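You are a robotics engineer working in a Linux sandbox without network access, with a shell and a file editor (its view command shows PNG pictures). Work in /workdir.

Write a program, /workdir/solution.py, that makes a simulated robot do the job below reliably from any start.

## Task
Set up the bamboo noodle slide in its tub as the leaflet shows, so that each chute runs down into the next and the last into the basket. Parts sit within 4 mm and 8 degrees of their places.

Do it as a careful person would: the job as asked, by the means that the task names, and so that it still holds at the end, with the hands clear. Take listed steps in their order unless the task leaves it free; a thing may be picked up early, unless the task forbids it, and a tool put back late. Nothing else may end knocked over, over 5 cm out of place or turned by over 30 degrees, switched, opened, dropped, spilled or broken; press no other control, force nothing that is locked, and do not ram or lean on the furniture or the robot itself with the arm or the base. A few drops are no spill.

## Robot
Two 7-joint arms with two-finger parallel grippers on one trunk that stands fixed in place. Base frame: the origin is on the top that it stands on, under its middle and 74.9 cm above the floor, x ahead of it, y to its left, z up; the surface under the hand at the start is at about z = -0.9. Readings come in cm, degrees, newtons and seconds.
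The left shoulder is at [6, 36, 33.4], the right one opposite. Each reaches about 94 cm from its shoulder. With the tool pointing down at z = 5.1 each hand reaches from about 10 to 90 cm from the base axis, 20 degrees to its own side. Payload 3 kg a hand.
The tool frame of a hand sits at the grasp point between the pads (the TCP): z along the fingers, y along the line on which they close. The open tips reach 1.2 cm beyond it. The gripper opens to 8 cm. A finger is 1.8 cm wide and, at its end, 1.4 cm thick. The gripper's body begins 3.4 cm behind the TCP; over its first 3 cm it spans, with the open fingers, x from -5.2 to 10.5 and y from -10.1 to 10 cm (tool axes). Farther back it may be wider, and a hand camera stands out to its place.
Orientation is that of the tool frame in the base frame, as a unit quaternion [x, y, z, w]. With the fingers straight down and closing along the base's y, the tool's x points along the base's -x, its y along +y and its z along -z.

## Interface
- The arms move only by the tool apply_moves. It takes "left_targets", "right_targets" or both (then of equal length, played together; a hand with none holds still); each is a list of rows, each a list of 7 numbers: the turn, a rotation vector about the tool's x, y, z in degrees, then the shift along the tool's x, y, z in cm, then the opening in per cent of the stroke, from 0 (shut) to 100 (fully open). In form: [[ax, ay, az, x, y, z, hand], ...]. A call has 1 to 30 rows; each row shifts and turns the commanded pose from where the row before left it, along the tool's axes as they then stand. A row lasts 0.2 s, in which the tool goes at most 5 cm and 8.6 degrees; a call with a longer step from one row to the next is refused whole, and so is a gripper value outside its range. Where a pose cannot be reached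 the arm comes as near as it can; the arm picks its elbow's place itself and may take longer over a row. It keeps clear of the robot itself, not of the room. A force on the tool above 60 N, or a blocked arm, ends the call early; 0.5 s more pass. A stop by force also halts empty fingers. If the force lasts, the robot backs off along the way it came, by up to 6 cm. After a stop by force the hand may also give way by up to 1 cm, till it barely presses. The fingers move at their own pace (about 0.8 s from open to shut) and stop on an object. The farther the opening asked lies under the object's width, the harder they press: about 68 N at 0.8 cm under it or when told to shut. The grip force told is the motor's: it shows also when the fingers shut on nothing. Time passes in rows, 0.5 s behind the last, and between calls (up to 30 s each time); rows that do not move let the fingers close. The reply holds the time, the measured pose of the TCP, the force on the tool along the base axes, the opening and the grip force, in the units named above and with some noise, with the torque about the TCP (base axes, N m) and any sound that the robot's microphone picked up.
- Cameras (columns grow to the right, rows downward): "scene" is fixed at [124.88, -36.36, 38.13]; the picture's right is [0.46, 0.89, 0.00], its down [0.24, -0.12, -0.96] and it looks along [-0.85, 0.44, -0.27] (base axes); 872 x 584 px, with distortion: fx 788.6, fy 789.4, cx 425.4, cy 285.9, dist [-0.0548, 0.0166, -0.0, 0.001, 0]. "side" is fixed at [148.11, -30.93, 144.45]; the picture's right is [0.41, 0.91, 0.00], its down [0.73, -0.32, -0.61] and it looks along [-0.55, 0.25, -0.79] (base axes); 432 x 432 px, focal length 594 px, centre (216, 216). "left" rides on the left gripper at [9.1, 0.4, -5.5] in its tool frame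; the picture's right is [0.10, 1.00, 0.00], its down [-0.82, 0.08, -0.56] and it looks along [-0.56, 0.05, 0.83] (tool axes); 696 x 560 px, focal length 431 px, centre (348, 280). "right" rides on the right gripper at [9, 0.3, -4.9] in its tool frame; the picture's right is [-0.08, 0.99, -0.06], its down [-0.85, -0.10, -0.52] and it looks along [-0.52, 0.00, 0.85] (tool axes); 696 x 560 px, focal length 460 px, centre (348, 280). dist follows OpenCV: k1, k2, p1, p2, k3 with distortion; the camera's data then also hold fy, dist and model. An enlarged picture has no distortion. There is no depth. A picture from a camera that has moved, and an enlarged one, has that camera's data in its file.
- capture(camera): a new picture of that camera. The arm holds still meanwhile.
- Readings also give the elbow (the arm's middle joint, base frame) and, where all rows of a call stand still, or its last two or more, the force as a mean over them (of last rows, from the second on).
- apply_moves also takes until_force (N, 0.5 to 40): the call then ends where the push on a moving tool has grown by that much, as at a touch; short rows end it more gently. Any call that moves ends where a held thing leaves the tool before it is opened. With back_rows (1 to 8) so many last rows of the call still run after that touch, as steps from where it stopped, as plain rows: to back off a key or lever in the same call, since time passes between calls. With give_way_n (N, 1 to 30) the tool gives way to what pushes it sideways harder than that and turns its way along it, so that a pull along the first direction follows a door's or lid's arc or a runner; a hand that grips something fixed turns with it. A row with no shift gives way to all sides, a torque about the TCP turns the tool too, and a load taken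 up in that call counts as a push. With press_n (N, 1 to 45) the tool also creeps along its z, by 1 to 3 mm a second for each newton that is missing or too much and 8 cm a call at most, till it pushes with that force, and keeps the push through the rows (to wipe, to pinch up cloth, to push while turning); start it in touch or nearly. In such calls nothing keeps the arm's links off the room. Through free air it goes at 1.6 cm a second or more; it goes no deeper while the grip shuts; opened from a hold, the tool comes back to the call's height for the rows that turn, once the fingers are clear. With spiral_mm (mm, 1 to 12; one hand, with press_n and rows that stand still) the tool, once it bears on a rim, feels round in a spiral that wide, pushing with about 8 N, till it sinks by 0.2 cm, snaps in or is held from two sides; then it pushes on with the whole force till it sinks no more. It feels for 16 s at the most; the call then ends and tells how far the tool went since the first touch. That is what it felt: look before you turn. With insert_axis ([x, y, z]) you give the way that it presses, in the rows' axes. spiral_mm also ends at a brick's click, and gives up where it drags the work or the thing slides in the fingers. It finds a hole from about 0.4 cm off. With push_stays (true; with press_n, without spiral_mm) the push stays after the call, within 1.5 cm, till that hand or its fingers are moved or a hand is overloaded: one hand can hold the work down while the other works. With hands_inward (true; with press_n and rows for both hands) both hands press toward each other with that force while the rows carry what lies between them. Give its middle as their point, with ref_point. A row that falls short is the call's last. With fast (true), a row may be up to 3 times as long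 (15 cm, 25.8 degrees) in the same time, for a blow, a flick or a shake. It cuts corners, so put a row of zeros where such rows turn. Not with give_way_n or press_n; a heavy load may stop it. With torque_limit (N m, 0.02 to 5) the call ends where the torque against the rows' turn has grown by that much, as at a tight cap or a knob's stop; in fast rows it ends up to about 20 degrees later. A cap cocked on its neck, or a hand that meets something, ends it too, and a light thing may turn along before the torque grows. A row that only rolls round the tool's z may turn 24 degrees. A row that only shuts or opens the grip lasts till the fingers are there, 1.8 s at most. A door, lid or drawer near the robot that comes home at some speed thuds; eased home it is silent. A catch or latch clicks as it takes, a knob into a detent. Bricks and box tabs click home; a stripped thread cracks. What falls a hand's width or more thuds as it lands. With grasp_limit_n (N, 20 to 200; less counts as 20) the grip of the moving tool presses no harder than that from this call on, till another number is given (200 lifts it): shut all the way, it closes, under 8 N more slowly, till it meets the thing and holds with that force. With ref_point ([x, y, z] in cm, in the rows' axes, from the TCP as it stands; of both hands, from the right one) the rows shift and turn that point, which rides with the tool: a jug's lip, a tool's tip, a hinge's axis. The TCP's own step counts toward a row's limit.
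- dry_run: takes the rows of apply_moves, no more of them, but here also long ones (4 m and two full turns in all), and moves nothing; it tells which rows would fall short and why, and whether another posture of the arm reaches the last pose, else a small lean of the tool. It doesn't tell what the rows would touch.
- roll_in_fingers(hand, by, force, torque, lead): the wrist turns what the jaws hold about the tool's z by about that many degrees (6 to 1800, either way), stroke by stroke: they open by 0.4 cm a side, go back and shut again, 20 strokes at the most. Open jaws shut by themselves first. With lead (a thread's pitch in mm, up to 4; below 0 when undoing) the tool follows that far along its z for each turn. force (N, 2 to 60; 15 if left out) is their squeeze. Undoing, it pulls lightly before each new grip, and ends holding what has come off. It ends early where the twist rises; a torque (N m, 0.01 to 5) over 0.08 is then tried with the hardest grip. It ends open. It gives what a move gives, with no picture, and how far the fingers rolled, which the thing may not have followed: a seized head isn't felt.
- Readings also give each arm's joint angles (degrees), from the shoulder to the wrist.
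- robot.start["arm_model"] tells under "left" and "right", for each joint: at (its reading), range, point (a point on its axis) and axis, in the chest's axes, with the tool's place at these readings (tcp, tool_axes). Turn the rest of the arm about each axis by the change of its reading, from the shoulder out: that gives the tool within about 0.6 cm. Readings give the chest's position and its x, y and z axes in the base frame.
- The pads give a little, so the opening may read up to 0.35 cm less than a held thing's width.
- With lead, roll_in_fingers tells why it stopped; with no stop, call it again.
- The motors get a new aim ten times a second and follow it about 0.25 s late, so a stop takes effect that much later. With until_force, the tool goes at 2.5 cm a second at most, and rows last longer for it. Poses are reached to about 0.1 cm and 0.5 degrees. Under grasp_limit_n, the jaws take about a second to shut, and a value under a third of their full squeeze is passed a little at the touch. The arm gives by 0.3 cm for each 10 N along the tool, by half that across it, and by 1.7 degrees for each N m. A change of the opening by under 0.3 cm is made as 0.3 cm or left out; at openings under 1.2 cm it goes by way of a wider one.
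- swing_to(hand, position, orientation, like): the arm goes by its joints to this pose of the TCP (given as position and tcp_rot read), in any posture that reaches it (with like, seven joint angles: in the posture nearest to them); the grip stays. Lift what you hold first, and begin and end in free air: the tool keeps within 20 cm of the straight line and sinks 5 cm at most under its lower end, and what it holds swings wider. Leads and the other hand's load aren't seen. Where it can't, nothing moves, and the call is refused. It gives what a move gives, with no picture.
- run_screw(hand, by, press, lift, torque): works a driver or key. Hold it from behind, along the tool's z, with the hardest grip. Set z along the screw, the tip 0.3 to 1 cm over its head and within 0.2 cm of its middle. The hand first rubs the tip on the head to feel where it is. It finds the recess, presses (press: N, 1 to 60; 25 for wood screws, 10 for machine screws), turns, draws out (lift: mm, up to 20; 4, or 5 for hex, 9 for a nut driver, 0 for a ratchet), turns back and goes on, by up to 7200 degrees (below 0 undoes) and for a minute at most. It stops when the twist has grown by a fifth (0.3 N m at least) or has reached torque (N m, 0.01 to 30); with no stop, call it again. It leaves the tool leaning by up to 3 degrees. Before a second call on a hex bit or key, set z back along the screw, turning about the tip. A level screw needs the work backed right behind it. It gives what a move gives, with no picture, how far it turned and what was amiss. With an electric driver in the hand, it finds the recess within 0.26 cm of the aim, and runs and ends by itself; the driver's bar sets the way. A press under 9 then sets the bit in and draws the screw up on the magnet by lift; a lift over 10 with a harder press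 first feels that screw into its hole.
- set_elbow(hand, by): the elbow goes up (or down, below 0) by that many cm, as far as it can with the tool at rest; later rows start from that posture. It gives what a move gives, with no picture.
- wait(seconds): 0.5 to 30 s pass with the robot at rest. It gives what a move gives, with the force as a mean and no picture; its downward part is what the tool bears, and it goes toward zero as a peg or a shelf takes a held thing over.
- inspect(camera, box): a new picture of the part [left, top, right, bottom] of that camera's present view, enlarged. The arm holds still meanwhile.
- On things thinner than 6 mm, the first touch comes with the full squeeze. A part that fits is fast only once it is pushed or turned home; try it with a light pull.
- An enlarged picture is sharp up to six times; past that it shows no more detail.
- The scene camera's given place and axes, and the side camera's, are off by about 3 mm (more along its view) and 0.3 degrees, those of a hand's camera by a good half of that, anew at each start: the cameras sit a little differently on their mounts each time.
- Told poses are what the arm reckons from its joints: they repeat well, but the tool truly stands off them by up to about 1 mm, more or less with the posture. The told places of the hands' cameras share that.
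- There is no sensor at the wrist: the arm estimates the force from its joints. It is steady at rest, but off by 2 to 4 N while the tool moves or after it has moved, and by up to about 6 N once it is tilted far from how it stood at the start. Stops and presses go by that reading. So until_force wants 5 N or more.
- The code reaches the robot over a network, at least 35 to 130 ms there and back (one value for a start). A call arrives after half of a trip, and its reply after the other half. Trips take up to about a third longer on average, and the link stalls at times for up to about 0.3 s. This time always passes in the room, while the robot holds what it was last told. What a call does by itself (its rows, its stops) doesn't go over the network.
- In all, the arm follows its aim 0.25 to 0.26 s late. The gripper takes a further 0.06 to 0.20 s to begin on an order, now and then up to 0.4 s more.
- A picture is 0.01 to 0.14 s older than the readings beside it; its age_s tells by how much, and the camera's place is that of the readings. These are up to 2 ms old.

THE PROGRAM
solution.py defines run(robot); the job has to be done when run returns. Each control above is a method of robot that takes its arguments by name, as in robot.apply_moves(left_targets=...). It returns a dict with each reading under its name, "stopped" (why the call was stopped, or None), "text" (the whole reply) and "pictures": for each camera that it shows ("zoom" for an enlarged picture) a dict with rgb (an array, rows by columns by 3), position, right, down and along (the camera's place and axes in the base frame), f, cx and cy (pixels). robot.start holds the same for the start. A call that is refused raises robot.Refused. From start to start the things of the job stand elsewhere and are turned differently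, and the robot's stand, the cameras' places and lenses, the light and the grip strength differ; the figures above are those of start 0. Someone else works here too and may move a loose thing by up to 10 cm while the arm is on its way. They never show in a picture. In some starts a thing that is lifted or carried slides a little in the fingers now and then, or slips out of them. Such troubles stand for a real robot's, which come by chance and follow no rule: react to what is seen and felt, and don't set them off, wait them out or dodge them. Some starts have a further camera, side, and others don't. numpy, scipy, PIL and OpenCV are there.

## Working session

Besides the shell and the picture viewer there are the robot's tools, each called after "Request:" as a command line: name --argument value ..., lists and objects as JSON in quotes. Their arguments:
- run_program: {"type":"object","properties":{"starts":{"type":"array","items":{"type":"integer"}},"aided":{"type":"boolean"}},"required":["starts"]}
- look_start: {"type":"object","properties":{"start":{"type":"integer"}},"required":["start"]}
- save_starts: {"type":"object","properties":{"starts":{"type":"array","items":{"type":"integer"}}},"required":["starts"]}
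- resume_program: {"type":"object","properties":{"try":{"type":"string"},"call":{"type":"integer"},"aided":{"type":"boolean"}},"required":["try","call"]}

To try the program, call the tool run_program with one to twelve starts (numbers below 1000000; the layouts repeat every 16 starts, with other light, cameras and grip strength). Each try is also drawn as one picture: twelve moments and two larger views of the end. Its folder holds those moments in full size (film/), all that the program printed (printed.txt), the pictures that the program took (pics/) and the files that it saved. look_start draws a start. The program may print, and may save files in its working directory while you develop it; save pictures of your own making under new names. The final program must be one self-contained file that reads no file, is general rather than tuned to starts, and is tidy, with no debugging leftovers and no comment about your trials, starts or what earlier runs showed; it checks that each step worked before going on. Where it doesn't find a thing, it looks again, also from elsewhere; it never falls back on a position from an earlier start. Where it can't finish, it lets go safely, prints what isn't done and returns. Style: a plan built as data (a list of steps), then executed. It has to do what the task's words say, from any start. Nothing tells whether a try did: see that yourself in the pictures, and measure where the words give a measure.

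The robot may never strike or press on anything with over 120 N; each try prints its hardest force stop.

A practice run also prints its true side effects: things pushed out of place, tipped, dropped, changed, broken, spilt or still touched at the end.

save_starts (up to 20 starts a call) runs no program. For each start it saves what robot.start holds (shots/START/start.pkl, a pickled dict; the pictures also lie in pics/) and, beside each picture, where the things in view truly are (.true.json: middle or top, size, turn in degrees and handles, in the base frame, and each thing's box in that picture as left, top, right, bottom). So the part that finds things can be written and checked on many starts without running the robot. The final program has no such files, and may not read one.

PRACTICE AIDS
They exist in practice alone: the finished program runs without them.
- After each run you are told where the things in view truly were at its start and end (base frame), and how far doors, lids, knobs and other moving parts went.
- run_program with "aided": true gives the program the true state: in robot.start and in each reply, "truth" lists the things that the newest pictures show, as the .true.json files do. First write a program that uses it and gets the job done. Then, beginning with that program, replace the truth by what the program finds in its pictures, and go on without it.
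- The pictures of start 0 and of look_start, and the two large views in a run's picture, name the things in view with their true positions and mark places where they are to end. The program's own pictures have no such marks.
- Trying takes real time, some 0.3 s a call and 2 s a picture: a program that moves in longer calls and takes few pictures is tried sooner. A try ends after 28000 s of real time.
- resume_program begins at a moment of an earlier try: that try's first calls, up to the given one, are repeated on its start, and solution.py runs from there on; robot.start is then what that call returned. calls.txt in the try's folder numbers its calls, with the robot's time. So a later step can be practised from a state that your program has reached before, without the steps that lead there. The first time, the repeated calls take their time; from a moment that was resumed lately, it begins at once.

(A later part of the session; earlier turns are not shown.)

View /workdir/runs/027_start100/film.png

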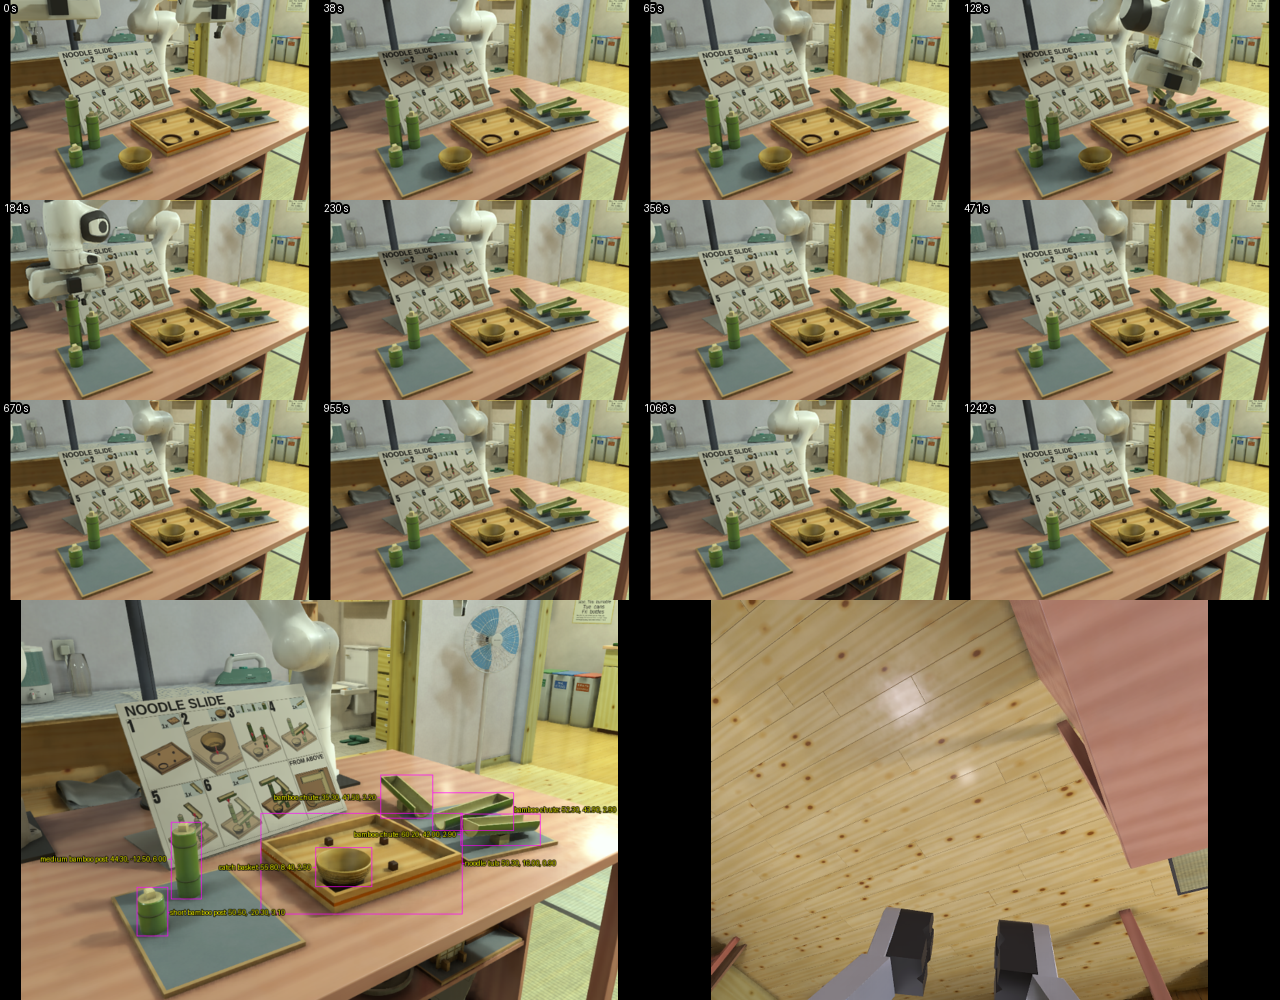

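```bash
cd /workdir && ls runs/027_start100 runs/027_start100/pics | head -120 && sed -n 50,110p runs/027_start100/calls.txt | cut -c1-220
```

```text
runs/027_start100:
calls.txt
film
film.png
pics
printed.txt
solution.py

runs/027_start100/pics:
000_left.json
000_left.png
000_right.json
000_right.png
000_scene.json
000_scene.png
000_side.json
000_side.png
012_left.json
012_left.png
016_left.json
016_left.png
019_left.json
019_left.png
023_left.json
023_left.png
027_left.json
027_left.png
031_left.json
031_left.png
039_right.json
039_right.png
043_right.json
043_right.png
046_right.json
046_right.png
050_right.json
050_right.png
054_right.json
054_right.png
058_right.json
058_right.png
063_zoom.json
063_zoom.png
069_left.json
069_left.png
070_zoom.json
070_zoom.png
071_zoom.json
071_zoom.png
076_left.json
076_left.png
077_zoom.json
077_zoom.png
083_left.json
083_left.png
084_zoom.json
084_zoom.png
088_left.json
088_left.png
089_zoom.json
089_zoom.png
093_left.json
093_left.png
094_zoom.json
094_zoom.png
103_left.json
103_left.png
104_zoom.json
104_zoom.png
105_zoom.json
105_zoom.png
111_left.json
111_left.png
112_zoom.json
112_zoom.png
126_left.json
126_left.png
130_left.json
130_left.png
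133_left.json
133_left.png
136_left.json
136_left.png
140_left.json
140_left.png
143_left.json
143_left.png
151_right.json
151_right.png
155_right.json
155_right.png
158_right.json
158_right.png
161_right.json
161_right.png
164_right.json
164_right.png
168_right.json
168_right.png
172_zoom.json
172_zoom.png
176_left.json
176_left.png
179_left.json
179_left.png
182_left.json
182_left.png
186_left.json
186_left.png
190_left.json
190_left.png
196_right.json
196_right.png
199_right.json
199_right.png
202_right.json
202_right.png
205_right.json
205_right.png
210_right.json
50 120.9 s dry_run
51 127.7 s apply_moves
52 129.4 s apply_moves
53 129.4 s capture
54 129.5 s inspect
55 130.1 s inspect
56 131.4 s apply_moves
57 132.3 s apply_moves
58 135.7 s apply_moves
59 135.7 s capture
60 135.8 s inspect
61 136.9 s apply_moves
62 138.4 s apply_moves
63 139.0 s dry_run
64 142.9 s apply_moves
65 143.0 s capture
66 143.0 s inspect
67 146.1 s apply_moves
68 147.0 s apply_moves
69 149.6 s apply_moves
70 149.6 s capture
71 149.7 s inspect
72 152.6 s apply_moves
73 154.6 s apply_moves
74 154.6 s capture
75 154.7 s inspect
76 156.3 s dry_run
77 162.2 s apply_moves
78 163.4 s swing_to
79 165.0 s dry_run
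80 171.9 s apply_moves
81 174.3 s apply_moves
82 174.3 s capture
83 174.4 s inspect
84 175.3 s inspect
85 178.4 s apply_moves
86 179.3 s apply_moves
87 180.2 s apply_moves
88 183.9 s apply_moves
89 184.0 s capture
90 184.1 s inspect
91 185.7 s apply_moves
92 187.4 s apply_moves
93 187.9 s dry_run
94 192.3 s apply_moves
95 193.9 s apply_moves
96 197.2 s apply_moves
97 197.4 s dry_run
98 203.5 s apply_moves
99 204.7 s swing_to
100 204.9 s dry_run
101 211.8 s apply_moves
102 211.8 s capture
103 212.0 s dry_run
104 217.1 s apply_moves
105 217.2 s capture
106 217.3 s dry_run
107 222.1 s apply_moves
108 222.1 s capture
109 222.3 s dry_run
110 225.2 s apply_moves
```

```bash
cd /workdir && cat src/70_task.py
```

```text
# ---------------------------------------------------------------- moving a part

GRIP_FORCE = 45
USUAL_STRAIN = 1.5
EASY, HARD = 3.5, 14.0      # costs of a transfer: that of its grip, and the strain at both ends beyond the usual
# How a part is offered to its peg: as the peg is seen, then turned a little, then round about there.
NUDGES = [turn("z", yaw) for yaw in (0, 0, 4, -4, 8, -8, 13, -13)] + [shift(*way) for way in circle(0.22, 0, 5)]


@dataclass
class Transfer:
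    part: Thing
    start: np.ndarray
    hand: Hand
    number: int     # of the grip, among those of the part
    grip: Grip


def transfers(scene, jobs, seating, limit, each_once=False):
    """Yields the ways to do one of the jobs (a part, its pose, the poses it may go to), the easiest first."""
    queue, order, done, obstacles = [], itertools.count(), set(), functools.cache(scene.obstacles)
    for job, (part, start, goals) in enumerate(jobs):
        ups = np.reshape(goals, (-1, 4, 4))[:, 2]
        for number, grip in enumerate(grips(part.at(start))):
            if (grip.firm or not seating) and start[2] @ grip.T[:, 2] < -0.4 and np.any(ups @ grip.T[:, 2] < -0.4):
                queue += [(grip.cost, next(order), job, [[start], goals], Transfer(part, start, hand, number, grip))
                          for hand in scene.hands]
    heapq.heapify(queue)
    while queue and queue[0][0] < limit:
        cost, _, job, ends, way = heapq.heappop(queue)
        if each_once and job in done:
            continue
        if ends:
            around = obstacles(way.hand, way.part)
            strain = min(way.hand.strain(T @ way.grip.T, way.grip.opening, around) for T in ends[0])
            heapq.heappush(queue, (cost + strain - USUAL_STRAIN, next(order), job, ends[1:], way))
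        else:
            way.cost = cost + 3  # DEBUG
            done.add(job)
            yield way


def handy_poses(scene, jobs, seating=False):
    """Yields the starting poses of those jobs that can be done, the easiest first."""
    return (way.start for way in transfers(scene, jobs, seating, EASY if seating else scene.effort, each_once=True))


def lifting(part, poses):
    """The jobs of lifting the part from each of these poses."""
    return [(part, T, [HOVER @ T]) for T in poses]


def standing_up(part, poses):
    """The jobs of standing the part up where it would lie in each of these poses."""
    return [(part, T, [righted(part.at(T), SELF_RIGHTING.get(part.kind, 0)).T]) for T in poses]


def within_grasp(scene, part):
    return any(transfers(scene, lifting(part, [part.T]), False, scene.effort))


def reach_for(scene, hand, part, tool, onward=()):
    """Brings the hand in front of this pose at the part and looks at both closely. Returns whether there was a way."""
    poses = hand.route(tool @ APPROACH, scene.obstacles(hand), [*line(tool @ APPROACH, tool), *onward])
    if poses:
        hand.follow(poses)
        views = scene.look_closely(hand, part)
        scene.check_unmoved(scene.things, views[:1] + scene.far_views(scene.tub.middle, 55))
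    return bool(poses)


def pick_up(scene, hand, part, grip):
    tool = part.T @ grip.T
    hand.settle(tool @ APPROACH, (0, 0, 0))
    if hand.feel_to(tool, force=10):
        raise Trouble(f"the hand met something on its way to the {part.name}")
    if grip.firm:
        scene.check_unmoved([part], [scene.hand_view(hand)] + scene.far_views(part.middle, 15), share=0)
    hand.set_fingers(0, grasp_limit_n=GRIP_FORCE)
    print("   gripped", hand.width, round(grip.width, 2), "miss", (hand.tool - tool)[:3, 3].round(2))  # DEBUG
    if hand.width < 0.1 or abs(hand.width - grip.width) > 0.5:
        hand.set_fingers(grip.opening)
        raise Trouble(f"the fingers missed the {part.name}")
    hand.load, hand.grip = part.at(inverse(hand.tool) @ part.T), grip
    scene.parts.remove(part)
    scene.seated = {step: seated for step, seated in scene.seated.items() if seated is not part}
    hand.follow(line(hand.aim, shift(z=3) @ hand.aim, 0.6))


def carry_to(scene, hand, goals):
    """Carries the load to just above the easiest of the goals, and returns that goal."""
    obstacles, held, goals = scene.obstacles(hand), inverse(hand.load.T), np.reshape(goals, (-1, 4, 4))
    strains = [hand.strain(tool, hand.grip.opening, obstacles) + np.dot(apart(tool, hand.aim), (1 / 25, 1 / 100))
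               for tool in goals @ held]
    for k in np.argsort(strains)[:10]:
        tool = goals[k] @ held
        if strains[k] < np.inf and (poses := hand.route(HOVER @ tool, obstacles, [tool] + line(tool, tool @ APPROACH))):
            print("   carry strain %.1f" % strains[k], "rows", len(poses), "top %.0f" % max(T[2, 3] for T in poses))  # DEBUG
            hand.follow(poses + poses[-1:])
            return goals[k]
    raise Trouble(f"there is no free way for the {hand.load.name}")


def measure_load(scene, hand):
    """Sees how the load sits in the fingers, in which it may have slid or swung. Returns it as it is in the room."""
    if not hand.holding:
        raise Trouble(f"the {hand.load.name} has slipped out")
    part = hand.carried
    slips = [shift(z=1), turn("y", 9), turn("y", -9)]
    scene.look_closely(hand, part, [hand.tool @ slip @ hand.load.T for slip in slips])
    D = inverse(hand.tool) @ part.T @ inverse(hand.load.T)  # DEBUG
    print("      in hand moved", D[:3, 3].round(2), np.degrees(spin_of(D)).round(1))  # DEBUG
    hand.load.T = inverse(hand.tool) @ part.T
    return part


def lower(hand, tool):
    """Lowers the load by feel. If it sticks when it is already over its peg, it gets a firmer push."""
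    hand.settle(HOVER @ tool, hand.load.T[:3, 3])
    if hand.feel_to(shift(z=-0.15) @ tool, 0.25, 6) and 0.25 < (hand.tool - tool)[2, 3] < 1.1 * hand.load.size:
        print("   sticks at", (hand.tool - tool)[2, 3])  # DEBUG
        hand.feel_to(shift(z=(tool - hand.aim)[2, 3] - 0.5) @ hand.aim, 0.2, 16)


def set_down(scene, hand, places):
    """Lowers the load into one of the places (tub's frame), lets go once it is seen to sit there, and looks again."""
    place = inverse(scene.tub.T) @ carry_to(scene, hand, scene.tub.T @ places)
    for nudge in NUDGES:
        part, goal = measure_load(scene, hand), scene.tub.T @ place
        print("   at", (part.T - goal)[:3, 3].round(2), "deg %.1f" % apart(part.T, goal)[1])  # DEBUG
        if misfit(part, [goal]) < 0.9:
            break
        if part.T[2, 3] < goal[2, 3] + 1.7:
            hand.follow(line(hand.aim, shift(z=(HOVER @ goal - part.T)[2, 3]) @ hand.aim, 0.6))
        if np.greater(apart(HOVER @ goal @ inverse(hand.load.T), hand.aim), (1.2, 8.0)).any():
            place = inverse(scene.tub.T) @ carry_to(scene, hand, scene.tub.T @ places)
        else:
            lower(hand, goal @ nudge @ inverse(hand.load.T))
            print("   touched", (hand.tool @ hand.load.T - goal)[:3, 3].round(2), hand.reply[hand.name + "_ft_force"])  # DEBUG
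    else:
        raise Trouble(f"the {part.name} doesn't go down into its place")
    part = let_go(scene, hand)
    scene.look_closely(hand, part, [righted(part, tilt).T for tilt in (0, min(part.tilt, 76))])
    print("   left at", (part.T - scene.tub.T @ place)[:3, 3].round(2), "deg %.1f" % apart(part.T, goal)[1])  # DEBUG


def let_go(scene, hand):
    scene.parts.append(hand.carried)
    hand.load = None
    hand.set_fingers(hand.grip.opening)
    hand.follow(line(hand.aim, hand.aim @ APPROACH, 1.0))
    return scene.parts[-1]


def free_poses(scene, part, attitudes):
    """Poses in which the part can rest on a board or on the table between the things, with room all round."""
    table = scene.tub.T[2, 3]
    points = np.concatenate([thing.cloud for thing in scene.things + scene.boards if thing is not part])
    points, heights = points[:, :2], points[:, 2] - table
    anything, raised = cKDTree(points), cKDTree(points[heights > BOARD + 0.1])
    steps = cKDTree(points[(heights > 0.1) & (np.abs(heights - BOARD) > 0.1)])
    grid = FIRST_CELL + np.argwhere(np.ones(CELLS)[::5, ::5]) * 5 * CELL
    inside, room = scene.inland(grid), steps.query(grid)[0]
    for fallen in (other for other in scene.parts if other is not part and other.tilt > 30):
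        room = np.minimum(room, np.linalg.norm(grid - fallen.middle[:2], axis=1) - 16)
    merit = np.minimum(room, 11) + np.minimum(inside, 15) / 3 - np.linalg.norm(grid - part.middle[:2], axis=1) / 15
    grid, poses = grid[np.argsort(-merit)][(np.minimum(inside, room) > 4)[np.argsort(-merit)]], []
    for _ in range(min(8, len(grid))):
        spot, grid = grid[0], grid[np.argsort(np.linalg.norm(grid - grid[0], axis=1) < 10, kind="stable")]
        floor, taken = (table + BOARD, raised) if anything.query(spot)[0] < 1 else (table, anything)
        laid = [resting(part.at(turn("z", yaw) @ T), *spot, floor) for T in attitudes for yaw in range(0, 360, 30)]
        poses += [thing.T for thing in laid if taken.query(thing.cloud[::5, :2])[0].min() > 2]
    return [T for T in poses if part not in scene.parts or np.greater(apart(T, part.T), (5, 40)).any()]


def stopovers(scene, part, seats):
    """Yields lists of poses to set a part down in for a new grip: upright, else as near to that as can be."""
    upright = free_poses(scene, part, [righted(part, min(part.tilt, SELF_RIGHTING.get(part.kind, 0))).T])
    if part.kind == "chute":
        yield list(handy_poses(scene, [(part, T, seats) for T in upright], seating=True))
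    yield upright
    lying = list(handy_poses(scene, standing_up(part, free_poses(scene, part, on_its_side(part)))))
    yield lying[:len(lying) // 2]
    yield lying[len(lying) // 2:]
    yield free_poses(scene, part, HALF_TURNED.get(part.kind, []) if part.tilt > 115 else [])


def move(scene, parts, goals, seating):
    """Takes the easiest of the parts to one of the goals. Returns whether there was a way to try it."""
    places = [inverse(scene.tub.T) @ goal for goal in goals]
    ways = transfers(scene, [(part, part.T, goals) for part in parts], seating, np.inf if seating else scene.effort)
    for way in itertools.islice(ways, 25):
        hand, part = way.hand, way.part
        planned, hand.opening = part.T @ way.grip.T, way.grip.opening
        print("   reach", hand.name, part.kind, part.middle.round(1), "cost %.1f" % way.cost, "grip", way.number, way.grip.T[:3, 3].round(1), "lean %.0f" % angle(planned[:3, 2], -UP), "open %.1f" % way.grip.opening, "" if seating else "STOPOVER")  # DEBUG
        if reach_for(scene, hand, part, planned):
            grip = grips(part)[way.number]
            change = np.max(np.divide(apart(part.T @ grip.T, planned), (2.5, 15.0)))
            strain = hand.strain(part.T @ grip.T, grip.opening, scene.obstacles(hand, part))
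            if change < (1.0 if strain < np.inf else 0.2):    # else the closer look calls for a new plan
                pick_up(scene, hand, part, grip)
                set_down(scene, hand, places)
            else: print("   jumps: replanning", change)  # DEBUG
            scene.park(hand)
            return True
        print("   no route", hand.name, way.number, round(way.cost, 1))  # DEBUG
    return False


def drags(scene, part):
    """Yields a hand, its pose on top of a part that lies on its side, and a stroke toward where a grip reaches that.

    A chute is drawn lengthwise, lest it tip. A post may also roll, half as far as the fingers go; its strokes are
    kept so short that it stays under their tips, also if these lean.
    """
    obstacles = {hand: scene.obstacles(hand, part) for hand in scene.hands}
    ends, radius = SPINES[part.kind]
    spine = np.linspace(*part.outward(ends), 7)[1:-1]
    along, spread = unit((spine[-1] - spine[0]) * [1, 1, 0]), part.cloud - part.middle
    core = part.cloud - (spread - np.outer(spread @ along, along)) / 4     # the skin may brush what it lies against
    rolling, goals = np.cross(UP, along) * (part.kind in SHOULDER), []
    for way in carry(turn("z", heading(along)), circle(1, 0, 36)):
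        if rolling.any() or -0.55 < way @ part.T[:3, :3] @ PIPE[:3, 2] < 0.2:
            free = [min(each.room(core + way * far) for each in obstacles.values()) > 0.3 for far in range(1, 16)]
            goals += [shift(*way * far) @ part.T for far in range(3, 16, 3)
                      if all(free[:far]) and scene.inland(part.middle + way * far) > -5]
    tools = [tool_pose(point, yaw, pitch) @ shift(z=-radius * part.size - 1.35)
             for point in spine for yaw in range(0, 360, 12) for pitch in (0, 15, -15)]
    starts = [(hand.strain(tool, 0, obstacles[hand]), hand, tool) for hand in scene.hands for tool in tools]
    starts = sorted((start for start in starts if start[0] < np.inf), key=lambda start: start[0])
    anyhow = [] if within_grasp(scene, part) else lifting(part, goals)
    for goal in itertools.chain(handy_poses(scene, standing_up(part, goals)), handy_poses(scene, anyhow)):
        for _, hand, tool in starts[:40]:
            way = (goal - part.T)[:3, 3]
            way /= max(1, abs(way @ rolling) / 1.3, np.linalg.norm(way) * abs(tool[:3, 2] @ rolling) / 0.8)
            half_roll = rolling * (way @ rolling) / 2
            first, last = shift(*-half_roll) @ tool, shift(*way + half_roll) @ tool
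            if all(hand.strain(T, 0, obstacles[hand]) < np.inf for T in [first, *line(first, last, 1.5)]):
                yield hand, first, last
                break


def drag_clear(scene, part):
    """Draws a part that no grip reaches toward the open, under the shut fingers. Returns whether there was a way to."""
    for hand, first, last in drags(scene, part):
        before, stroke, hand.opening = part.T, last @ inverse(first), 0
        if reach_for(scene, hand, part, first, line(first, last)):
            print("   drag reach", hand.name, part.middle.round(1), "cost 0 by", stroke[:3, 3].round(1), "lean %.0f" % angle(first[:3, 2], -UP))  # DEBUG
            if apart(part.T, before)[0] > 0.6:
                raise Trouble(f"the {part.name} has shifted")
            if hand.feel_to(shift(z=1) @ first) or not hand.feel_to(shift(z=-0.8) @ first, 0.25, 6):
                raise Trouble(f"the fingers missed the {part.name}")
            hand.follow(line(hand.aim, stroke @ hand.aim, 0.5), press_n=7, insert_axis=(-hand.aim[2, :3]).tolist())
            hand.aim = hand.tool
            hand.follow(line(hand.aim, hand.aim @ APPROACH, 1.0))
            scene.look_closely(hand, part, line(before, stroke @ before, 1.5))
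            print("   dragged", (part.T - before)[:3, 3].round(1), apart(part.T, before))  # DEBUG
            if apart(part.T, before)[0] < 0.6:
                raise Trouble(f"the {part.name} doesn't slide")
            scene.park(hand)
            return True
    return False


def in_the_way(scene, part):
    """A part that keeps the hands from this one, if there is one. The slide can only be taken down from its top."""
    bare = copy.copy(scene)
    bare.parts = []
    for other in dict.fromkeys([part, *scene.slide[1:], *scene.parts]):
        bare.parts.append(other)
        if not within_grasp(bare, part):
            return [] if other is part else scene.slide[-1:] if other in scene.slide else [other]
    return []


def advance(scene, step, parts):
    """Seats one of the parts if the step calls for it, or else gets one to stand free. Returns whether it had a way."""
    due = [part for part in parts if part.kind == step.kind and part not in scene.slide]
    seats = step.seats(scene, due[0]) if due else []
    if move(scene, due, seats, True):
        return True
    free = [part for part in parts if within_grasp(scene, part)]
    return (any(move(scene, [part], poses, False) for part in free for poses in stopovers(scene, part, seats))
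            or any(drag_clear(scene, part) for part in parts if part.kind in SPINES and 55 < part.tilt < 135)
            or any(move(scene, [part], free_poses(scene, part, [part.T]), False) for part in free))


def work_on(scene, step):
    """Makes one move toward the step: with a part that fell near the tub, with its own, or with one in the way."""
    loose = [part for part in scene.parts if part not in scene.slide]
    strays = [part for part in loose if scene.in_tub(part, 12 * (part.tilt > 30))]
    own = [part for part in loose if part.kind == step.kind and part not in strays]
    for parts, scene.effort in itertools.product((strays, own), (HARD, np.inf)):
        if advance(scene, step, parts) or any(advance(scene, step, in_the_way(scene, part)) for part in parts):
            return
    for hand in scene.hands:
        hand.mishaps.clear()
    raise Trouble("its part is out of sight or out of reach")


def withdraw(scene, hand):
    """Gets a hand clear after a mishap. What it still holds is first set down in a free spot."""
    hand.mishaps.append(hand.aim)
    if hand.load:
        hand.follow([hand.aim] * 5)    # fingers that have lost their hold shut meanwhile
    if hand.holding:
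        hand.feel_to(shift(z=3) @ hand.aim)
        try:
            carry_to(scene, hand, free_poses(scene, hand.carried, [pose(), *on_its_side(hand.carried)]))
        except Trouble as trouble:
            if not hand.holding:
                raise
            print(f"The {hand.load.name} is let down where it is: {trouble}.")
        hand.feel_to(shift(z=scene.tub.T[2, 3] - hand.carried.corners[:, 2].min()) @ hand.aim, force=6)
        let_go(scene, hand)
    elif hand.opening == 0 and hand.width > 0.1:
        hand.set_fingers(hand.width + 1)
    room = functools.partial(scene.obstacles(hand).hand_room, opening=hand.width)
    dropped, hand.load = hand.load, None
    if room(hand.aim) < 2 or hand.aim[2, 3] < (28 if dropped else 8):
        hand.feel_to(max(hand.aim @ APPROACH, shift(z=7) @ hand.aim, key=room), force=15)
    scene.park(hand)


# ---------------------------------------------------------------- the plan

@dataclass(frozen=True)
class Step:
    words: str
    kind: str           # the part
    place: tuple        # x and y in the tub
    turns: int          # in how many ways round the part may sit
    yaw: float = 0.0    # which way it points in the tub
    post: str = ""      # the post that it sits on

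    def seats(self, scene, part):
        """The poses in which the part is in its place."""
        tub = scene.tub
        places = [tub.outward((*self.place, TUB_FLOOR))]
        if self.post:
            places = [post.outward(UP * SHOULDER[self.post]) for post in scene.slide if post.kind == self.post]
        yaw = heading((part if self.kind == "basket" else tub).T[:3, 0]) + self.yaw
        return [shift(*place) @ turn("z", yaw + 360 * k / self.turns) for place in places for k in range(self.turns)]


PLAN = [Step("basket into the ring", "basket", RING, 18),
        Step("tall post onto its peg", "tall", PEGS["tall"], 4),
        Step("medium post onto its peg", "medium", PEGS["medium"], 4),
        Step("short post onto its peg", "short", PEGS["short"], 4),
        Step("chute onto the short post, running into the basket", "chute", PEGS["short"], 1, 180, "short"),
        Step("chute onto the medium post, running into the low chute", "chute", PEGS["medium"], 1, -90, "medium"),
        Step("chute onto the tall post, running into the middle chute", "chute", PEGS["tall"], 1, 0, "tall")]
SPARE_ROUNDS = 33   # for new grips and for mishaps
PATIENCE = 5        # how often the same trouble may come up with nothing achieved in between


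def run(robot):
    scene, known, troubles = Scene(robot), False, Counter()
    for _ in range(len(PLAN) + SPARE_ROUNDS):
        try:
            if not known:
                for hand in scene.hands if scene.tub else ():
                    withdraw(scene, hand)
                scene.survey(PLAN)
            step = next((step for step in PLAN if step not in scene.seated), None)
            if step is None:
                scene.check_unmoved(scene.slide, scene.far_views(scene.tub.middle + 8 * UP, 24))
                print("The slide is set up.")
                return
            print(f"Next: {step.words}.")
            work_on(scene, step)
            scene.take_stock(PLAN)
            known, troubles = True, Counter()
        except (Trouble, robot.Refused) as trouble:
            known, troubles = False, troubles + Counter([str(trouble)])
            if max(troubles.values()) >= PATIENCE:
                break
            print(f"Looking again: {trouble}.")
    for hand in scene.hands:
        try:
            withdraw(scene, hand)
        except (Trouble, robot.Refused) as trouble:
            print(f"The {hand.name} hand can't get clear: {trouble}.")
    print("Not done:", "; ".join(step.words for step in PLAN if step not in scene.seated) or "the last check")
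```

```bash
cd /workdir && cat src/50_motion.py
```

```text
# ---------------------------------------------------------------- the arm and the room it needs

# Boxes (low and high corner, tool axes): palm, its upper half, side box, camera, its back, its bracket, wrist, its pod.
HAND_BOXES = np.array([[[-2.3, -10.3, -7.0], [2.3, 10.3, -3.4]], [[-3.2, -10.6, -15.5], [3.2, 10.6, -7.0]],
                       [[-5.3, -2.0, -8.6], [-2.0, 2.0, -4.2]], [[7.2, -2.4, -9.0], [11.0, 2.4, -3.8]],
                       [[11.0, -2.4, -9.0], [12.4, 2.4, -4.8]], [[3.0, -1.0, -11.0], [9.0, 1.2, -6.5]],
                       [[-5.0, -5.0, -26.0], [5.0, 5.0, -10.0]], [[2.0, -7.5, -19.5], [7.5, 7.5, -12.0]]])
# The arm's plate, foot and column, seen from its shoulder.
STAND_BOXES = np.array([[[-16, -11, -35], [10.5, 11, -33]], [[-16, -9.5, -33], [7.5, 9.5, -19]],
                        [[-7, -7, -19], [7, 7, -6]]])
BODY_MARGIN = 0.5
FAR = 4.0
APPROACH = shift(z=-7.0)    # where the hand stops before a grip, and to where it backs off
HOVER = shift(z=2.2)        # where it stops over the place for its load


def hand_boxes(opening):
    """The two finger tips, the two finger roots and the hand's body."""
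    gap = opening / 2
    tip = np.array([[-0.9, gap, -1.0], [0.9, gap + 1.45, 1.05]])
    root = np.array([[-1.1, gap + 0.6, -3.6], [1.1, gap + 2.65, -1.2]])
    fingers = np.sort([box * [1, side, 1] for box in (tip, root) for side in (1, -1)], axis=1)
    return np.concatenate([fingers, HAND_BOXES])


def boxes_thing(boxes, T):
    faces = [face for low, high in boxes
             for face in block(*(high - low) * [0.5, 0.5, 1], at=shift(*(low + high)[:2] / 2, low[2]))]
    return Thing("robot", Shape(faces, 2.0), T)


def hand_room(tool, opening, points, floor=-np.inf, body_margin=BODY_MARGIN):
    """The least distance of the hand from the points and the floor."""
    boxes = hand_boxes(opening)
    middles, halves = boxes.mean(1), (boxes[:, 1] - boxes[:, 0]) / 2
    room = carry(tool, middles)[:, 2] - halves @ np.abs(tool[2, :3]) - floor
    local = carry(inverse(tool), points)
    local = local[(local[:, 2] < 1 + FAR) & (np.abs(local[:, 1]) < 10 + FAR) & (np.abs(local[:, 0] - 3.5) < 9 + FAR)]
    if len(local):
        outside = np.maximum(np.abs(local - middles[:, None]) - halves[:, None], 0)
        room = np.minimum(room, np.sqrt(np.einsum("bpk,bpk->bp", outside, outside).min(1)))
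    room[4:] -= body_margin
    return min(room.min(), FAR)


class Obstacles:
    """What the hand, its load and the arm have to keep off."""

    def __init__(self, things, floor):
        self.points, self.floor = np.concatenate([thing.cloud for thing in things]), floor
        self.tree = cKDTree(self.points)

    def hand_room(self, tool, opening):
        return hand_room(tool, opening, self.points, self.floor)

    def room(self, points, radius=0.0):
        distances = self.tree.query(points, distance_upper_bound=FAR + np.max(radius))[0]
        return min(FAR, np.min(np.minimum(distances, points[:, 2] - self.floor) - radius))


def yaw_of(tool):
    """The yaw that the tool would have if it were swung straight down."""
    lean = unit(np.cross(-UP, tool[:3, 2])) * np.radians(angle(-UP, tool[:3, 2]))
    return heading(-spin(-lean) @ tool[:3, 0])


def tool_pose(position, yaw, pitch=0.0):
    return shift(*position) @ turn("z", yaw) @ DOWN @ turn("y", pitch)


def line(start, end, step=3.0, degrees=6.0):
    """Evenly spaced poses from start (left out) to end."""
    swing, way = spin_of(end @ inverse(start)), (end - start)[:3, 3]
    count = int(np.ceil(max(*np.divide(apart(start, end), (step, degrees)), 1)))
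    return [pose(spin(t * swing) @ start[:3, :3], start[:3, 3] + t * way) for t in np.arange(1, count + 1) / count]


class Arm:
    """The kinematics of one arm."""

    def __init__(self, model, chest):
        self.zero, self.limits = np.array(model["at"]), np.array(model["range"])
        self.limits[3, 0] = 42.0    # the elbow stays bent
        self.points, self.axes = carry(chest, model["point"]), unit(np.array(model["axis"]) @ chest[:3, :3].T)
        self.tool = chest @ pose(np.array(model["tool_axes"]).T, model["tcp"])
        self.shoulder = self.points[0]

    def forward(self, joints):
        """The tool's pose, and a point on each joint's axis and that axis."""
        rotation, offset, points, axes = np.eye(3), np.zeros(3), np.empty((7, 3)), np.empty((7, 3))
        for k, change in enumerate(np.radians(joints - self.zero)):
            points[k], axes[k] = rotation @ self.points[k] + offset, rotation @ self.axes[k]
            rotation = rotation @ spin(self.axes[k] * change)
            offset = points[k] - rotation @ self.points[k]
        return pose(rotation, offset) @ self.tool, points, axes

    def slopes(self, joints, point):
        """How the tool turns, and how this point of it shifts, with each joint."""
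        _, points, axes = self.forward(joints)
        return np.c_[axes, np.cross(axes, point - points)]

    def solve(self, joints, goal, rounds, free=np.ones(7)):
        """Moves the free joints as little as can be to bring the tool to the goal; None if it doesn't get there."""
        for _ in range(rounds):
            tool, points, axes = self.forward(joints)
            miss = np.r_[(goal[:3, 3] - tool[:3, 3]) / 100, cv2.Rodrigues(goal[:3, :3] @ tool[:3, :3].T)[0][:, 0]]
            if np.abs(miss).max() < 2e-3:
                return joints
            slope = np.r_[np.cross(axes, tool[:3, 3] - points).T / 100, axes.T] * free
            change = np.degrees(slope.T @ np.linalg.solve(slope @ slope.T + 1e-5 * np.eye(6), miss))
            joints = joints + change / max(1.0, np.abs(change).max() / 25)
        return None

    def posture(self, goal):
        """The joints that reach the goal with the elbow up, or None."""
        joints = np.array([self.axes[0, 2] * heading(goal[:3, 3] - self.shoulder), 15, 0, 120, 0, 45, 0])
        joints[6] = self.axes[6, 2] * wrap(yaw_of(goal) - yaw_of(self.forward(joints)[0]))
        joints = self.solve(joints, goal, 14, np.arange(7) != 2)
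        if joints is not None:
            joints[6] = self.limits[6].mean() + wrap(joints[6] - self.limits[6].mean())
        return joints

    def sweep(self, first, last, leeway):
        """The tool's poses between two postures as the joints turn evenly, drawn in to this near the straight line."""
        count = int(np.abs(last - first).max() / 10) + 2
        tools = np.array([self.forward(joints)[0] for joints in np.linspace(first, last, count)])
        bulge = tools[:, :3, 3] - np.linspace(tools[0, :3, 3], tools[-1, :3, 3], len(tools))
        tools[:, :3, 3] -= bulge * max(0, 1 - leeway / (np.linalg.norm(bulge, axis=1).max() + 1e-6))
        return tools[1:-1]

    def slack(self, joints):
        """How far the joints are from their limits."""
        return -1.0 if joints is None else min((joints - self.limits[:, 0]).min(), (self.limits[:, 1] - joints).min())

    def easy_yaw(self, position):
        """The yaw that leaves the last joint in the middle of its range."""
        return heading(np.asarray(position) - self.shoulder) + self.axes[6, 2] * self.limits[6].mean()

    def balls(self, joints):
        """Middles and radius of balls that cover the elbow, the forearm and the wrist."""
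        _, points, axes = self.forward(joints)
        return np.r_[np.linspace(points[3], points[5], 6), points[2:3], points[5] + np.outer([-5, 5], axes[5])], 7.0


class Hand:
    """One arm with its gripper: makes its moves and checks that they were made."""

    def __init__(self, robot, name):
        self.robot, self.name, self.reply = robot, name, robot.start
        chest = pose(np.array(robot.start["chest axes"]).T, robot.start["chest position"])
        self.arm, self.camera = Arm(robot.start["arm_model"][name], chest), Camera(name)
        self.side = np.sign(self.arm.shoulder[1])
        self.home = tool_pose(self.arm.shoulder + [26, 23 * self.side, 8], 30 * self.side)
        self.eye = inverse(self.tool) @ camera_pose(robot.start["pictures"][name])
        self.aim, self.opening = self.tool, 8.0
        self.load = self.grip = None    # the thing in the fingers, posed in the tool's frame, and how it is held
        self.mishaps = []               # tool poses at which something went wrong
        self.stand = boxes_thing(STAND_BOXES, shift(*self.arm.shoulder))

    @property
    def tool(self):
        position = self.reply[self.name + "_position"]
        told = pose(Rotation.from_quat(self.reply[self.name + "_tcp_rot"]).as_matrix(), position)
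        return nudged(told, self.camera.errors[6:] @ self.arm.slopes(self.joints, position), position)

    @property
    def joints(self):
        return np.array(self.reply[self.name + "_joint angles"], float)

    @property
    def width(self):
        return self.reply[self.name + "_gripper_width"]

    @property
    def holding(self):
        return bool(self.load) and self.width > max(0.1, self.grip.width - 0.6)

    @property
    def carried(self):
        """The load as it stands in the room."""
        return self.load.at(self.tool @ self.load.T)

    def body(self, fingers_only=False, girth=7.0):
        """The hand, the forearm and the upper arm as things."""
        boxes = hand_boxes(self.width) + np.array([[-0.12], [0.12]])
        if fingers_only:
            return [boxes_thing(boxes[:5], self.tool)]
        things, points = [boxes_thing(boxes, self.tool)], self.arm.forward(self.joints)[1]
        for a, b in (points[[3, 5]], points[[0, 3]]):
            frame = pose(Rotation.align_vectors(b - a, UP)[0].as_matrix(), a)
            things.append(boxes_thing(np.array([[[-girth] * 3, girth + UP * np.linalg.norm(b - a)]]), frame))
        return things

    def rows(self, poses):
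        """The argument that leads this hand from its aim through the poses."""
        steps = [inverse(a) @ b for a, b in zip([self.aim, *poses], poses)]
        rows = [np.r_[np.degrees(spin_of(step)), step[:3, 3], self.opening * 12.5] for step in steps]
        return {self.name + "_targets": np.round(rows, 4).tolist()}

    def follow(self, poses, **options):
        """Goes through the poses. Returns whether a touch (until_force) ended the move."""
        for some in (poses[first:first + 30] for first in range(0, len(poses), 30)):
            self.reply, self.aim = self.robot.apply_moves(**self.rows(some), **options), some[-1]
            distance, degrees = apart(self.tool, self.aim)
            why = self.reply["stopped"]
            if why or distance > 1.2 or degrees > 3:
                if not why: print("      short by", (self.tool - self.aim)[:3, 3], degrees, self.joints, self.reply[self.name + "_ft_force"], [l for l in self.reply.get("text", "").splitlines() if not l.startswith(("left_", "right_", "chest", "t:"))])  # DEBUG
                self.aim = self.tool
                if why and "as much as was asked" in why:
                    return True
                raise Trouble(why or f"the {self.name} hand fell short of its aim")
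        return False

    def feel_to(self, goal, step=0.5, force=8.0):
        """Goes straight to the goal, or till it touches something."""
        return self.follow(line(self.aim, goal, step, 2.0), until_force=force)

    def settle(self, goal, point):
        """Goes to the goal, and edges on till this point of the tool's frame is where it should be."""
        self.follow(line(self.aim, goal, 0.7, 2.0) + [goal])
        for _ in range(3):
            miss = carry(goal, point) - carry(self.tool, point)
            print("      settle", miss.round(2))  # DEBUG
            if np.linalg.norm(miss) < 0.06:
                break
            self.aim = shift(*-0.6 * miss) @ self.aim
            self.follow([goal, goal])

    def set_fingers(self, opening, **options):
        self.opening = min(opening, 8.0)
        self.follow([self.aim], **options)

    def straighten(self):
        """Brings the elbow, which drifts from move to move, back up. Only for a tool in free air."""
        like = self.arm.posture(self.aim)
        if self.arm.slack(like) > 5 and np.abs(like - self.joints).max() > 15:
            try:
                self.reply = self.robot.swing_to(
                    hand=self.name, position=self.aim[:3, 3].tolist(),
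                    orientation=Rotation.from_matrix(self.aim[:3, :3]).as_quat().tolist(), like=like.tolist())
            except self.robot.Refused:
                self.reply = self.robot.set_elbow(hand=self.name, by=15)
            if self.reply["stopped"]:
                self.aim = self.tool

    def strain(self, tool, opening, obstacles):
        """How awkward it is to come in to this pose and to back off from it; infinite if it can't be done.

        A loaded hand gets some grace, since a load never sits in the fingers quite as planned.
        """
        most_lean, least_room, least_slack = (67, 0.05, 3) if self.load else (62, 0.15, 6)
        lean = angle(tool[:3, 2], -UP)
        if lean > most_lean or (room := obstacles.hand_room(tool, opening)) < least_room:
            return np.inf
        postures = [self.arm.posture(T) for T in (tool, tool @ APPROACH)]
        slack = min(map(self.arm.slack, postures))
        if slack < least_slack or min(obstacles.room(*self.arm.balls(joints)) for joints in postures) < 3 * least_room:
            return np.inf
        room = min(room, *(obstacles.hand_room(T, opening) for T in [HOVER @ tool, *line(tool, tool @ APPROACH, 2.4)]))
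        if room < least_room:
            return np.inf
        reach = np.linalg.norm(tool[:3, 3] - self.arm.shoulder)
        failures = sum(np.less(apart(tool, mishap), (9, 25)).all() for mishap in self.mishaps)
        return 1 / min(room, 2.5) + 20 / min(slack, 45) + (lean / 45) ** 2 + (reach / 85) ** 3 + 2 * failures ** 2

    def room(self, tool, obstacles):
        """The room that the hand and its load have at this pose."""
        room = obstacles.hand_room(tool, max(self.opening, self.width))
        return min(room, obstacles.room(carry(tool, self.load.cloud[::3]))) if self.load else room

    def can_follow(self, poses, obstacles):
        """Whether the arm gets through the poses within its limits, clear of the room and of the robot."""
        joints = self.joints
        for tool in poses:
            joints = self.arm.solve(joints, tool, 5)
            if self.arm.slack(joints) < min(3.0, self.arm.slack(self.joints) - 0.5) or joints is None:
                return False
            if obstacles.room(*self.arm.balls(joints)) < 0:
                return False
        marks = poses[::-(len(poses) // 30 + 1)][::-1]
        return "would fall short" not in self.robot.dry_run(**self.rows(marks))["text"]

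    def ramps(self, foot, joints, obstacles):
        """Ways up from a pose, straight or slanting: their cost, their poses, and the joints and room at the top."""
        room, slack = self.room(foot, obstacles), self.arm.slack(joints)
        snug, ramps = min(0.3, room - 0.15), [(0.0, [foot], joints, room)]
        outward = unit((foot[:3, 3] - self.arm.shoulder) * [1, 1, 0])
        straight = 2 * (self.room(shift(z=2) @ foot, obstacles) >= snug)
        backward = foot[:3, 2] * [1, 1, 0] / min(foot[2, 2], -0.6)
        for slant in (0 * UP, backward, outward, -outward, np.cross(UP, outward), np.cross(outward, UP)):
            cost, poses, upper = 0.0, [foot], joints
            for rise in range(2, min(38, int(56 - foot[2, 3])), 2):
                poses = poses + [shift(*rise * UP + (rise - straight) * slant) @ foot]
                upper, room = self.arm.solve(upper, poses[-1], 5), self.room(poses[-1], obstacles)
                if upper is None or self.arm.slack(upper) < min(4.0, slack) or room < snug:
                    break
                cost += 2 + 2 * slant.any() + 2 / max(room, 0.3)
                if rise in (4, 8, 14, 20, 28, 36):
                    ramps.append((cost, poses, upper, room))
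        return ramps

    def crossings(self, pairs, obstacles, margin, leeway):
        """Yields the ways over pairs of ramps that keep this margin between the ramps' tops."""
        for (_, up, first, room0), (_, down, last, room1) in pairs:
            if min(room0, room1) < margin:
                continue
            marks = [up[-1], *self.arm.sweep(first, last, leeway), down[-1]]
            if all(self.room(tool, obstacles) >= margin for tool in marks):
                across = [tool for a, b in zip(marks, marks[1:]) for tool in line(a, b, 2.0 if self.load else 3.0)]
                if all(self.room(tool, obstacles) >= margin for tool in across):
                    yield up + up[-1:] + across + down[::-1]

    def route(self, goal, obstacles, beyond=()):
        """A way up, across and down to the goal, from which the poses beyond can be followed too; or None.

        If it can be, a load is kept near the straight line, and so over the table.
        """
        end = self.arm.posture(goal)
        if self.arm.slack(end) < 0:
            return None
        pairs = itertools.product(self.ramps(self.aim, self.joints, obstacles), self.ramps(goal, end, obstacles))
        pairs = sorted(pairs, key=lambda pair: pair[0][0] + pair[1][0])
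        for leeway, margin in itertools.product((7, np.inf) if self.load else (np.inf,), (2.5, 1.0)):
            for poses in itertools.islice(self.crossings(pairs, obstacles, margin, leeway), 6):
                if self.can_follow(poses + list(beyond), obstacles):
                    return poses
        return None

    def travel(self, goal, obstacles):
        """Goes to the goal. If there is no way from here, the hand first edges to where it is less cramped."""
        def ease(tool):
            slack = self.arm.slack(self.arm.posture(tool))
            return 10 * min(self.room(tool, obstacles), 2) + min(slack, 12) + tool[2, 3]

        for _ in range(4):
            if poses := self.route(goal, obstacles):
                self.follow(poses)
                return
            print("      cramped", self.joints)  # DEBUG
            self.feel_to(max((shift(*way) @ self.aim for way in (5 * UP, *circle(4, 3, 8))), key=ease))
            if self.aim[2, 3] > 28:
                self.straighten()
        raise Trouble(f"the {self.name} hand has no free way")

    def view_pose(self, target, distance, yaw, pitch):
        """The tool pose from which the hand's camera looks at the target."""
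        eye = tool_pose((0, 0, 0), yaw, pitch) @ self.eye
        return tool_pose(target - distance * eye[:3, 2] - eye[:3, 3], yaw, pitch)
```

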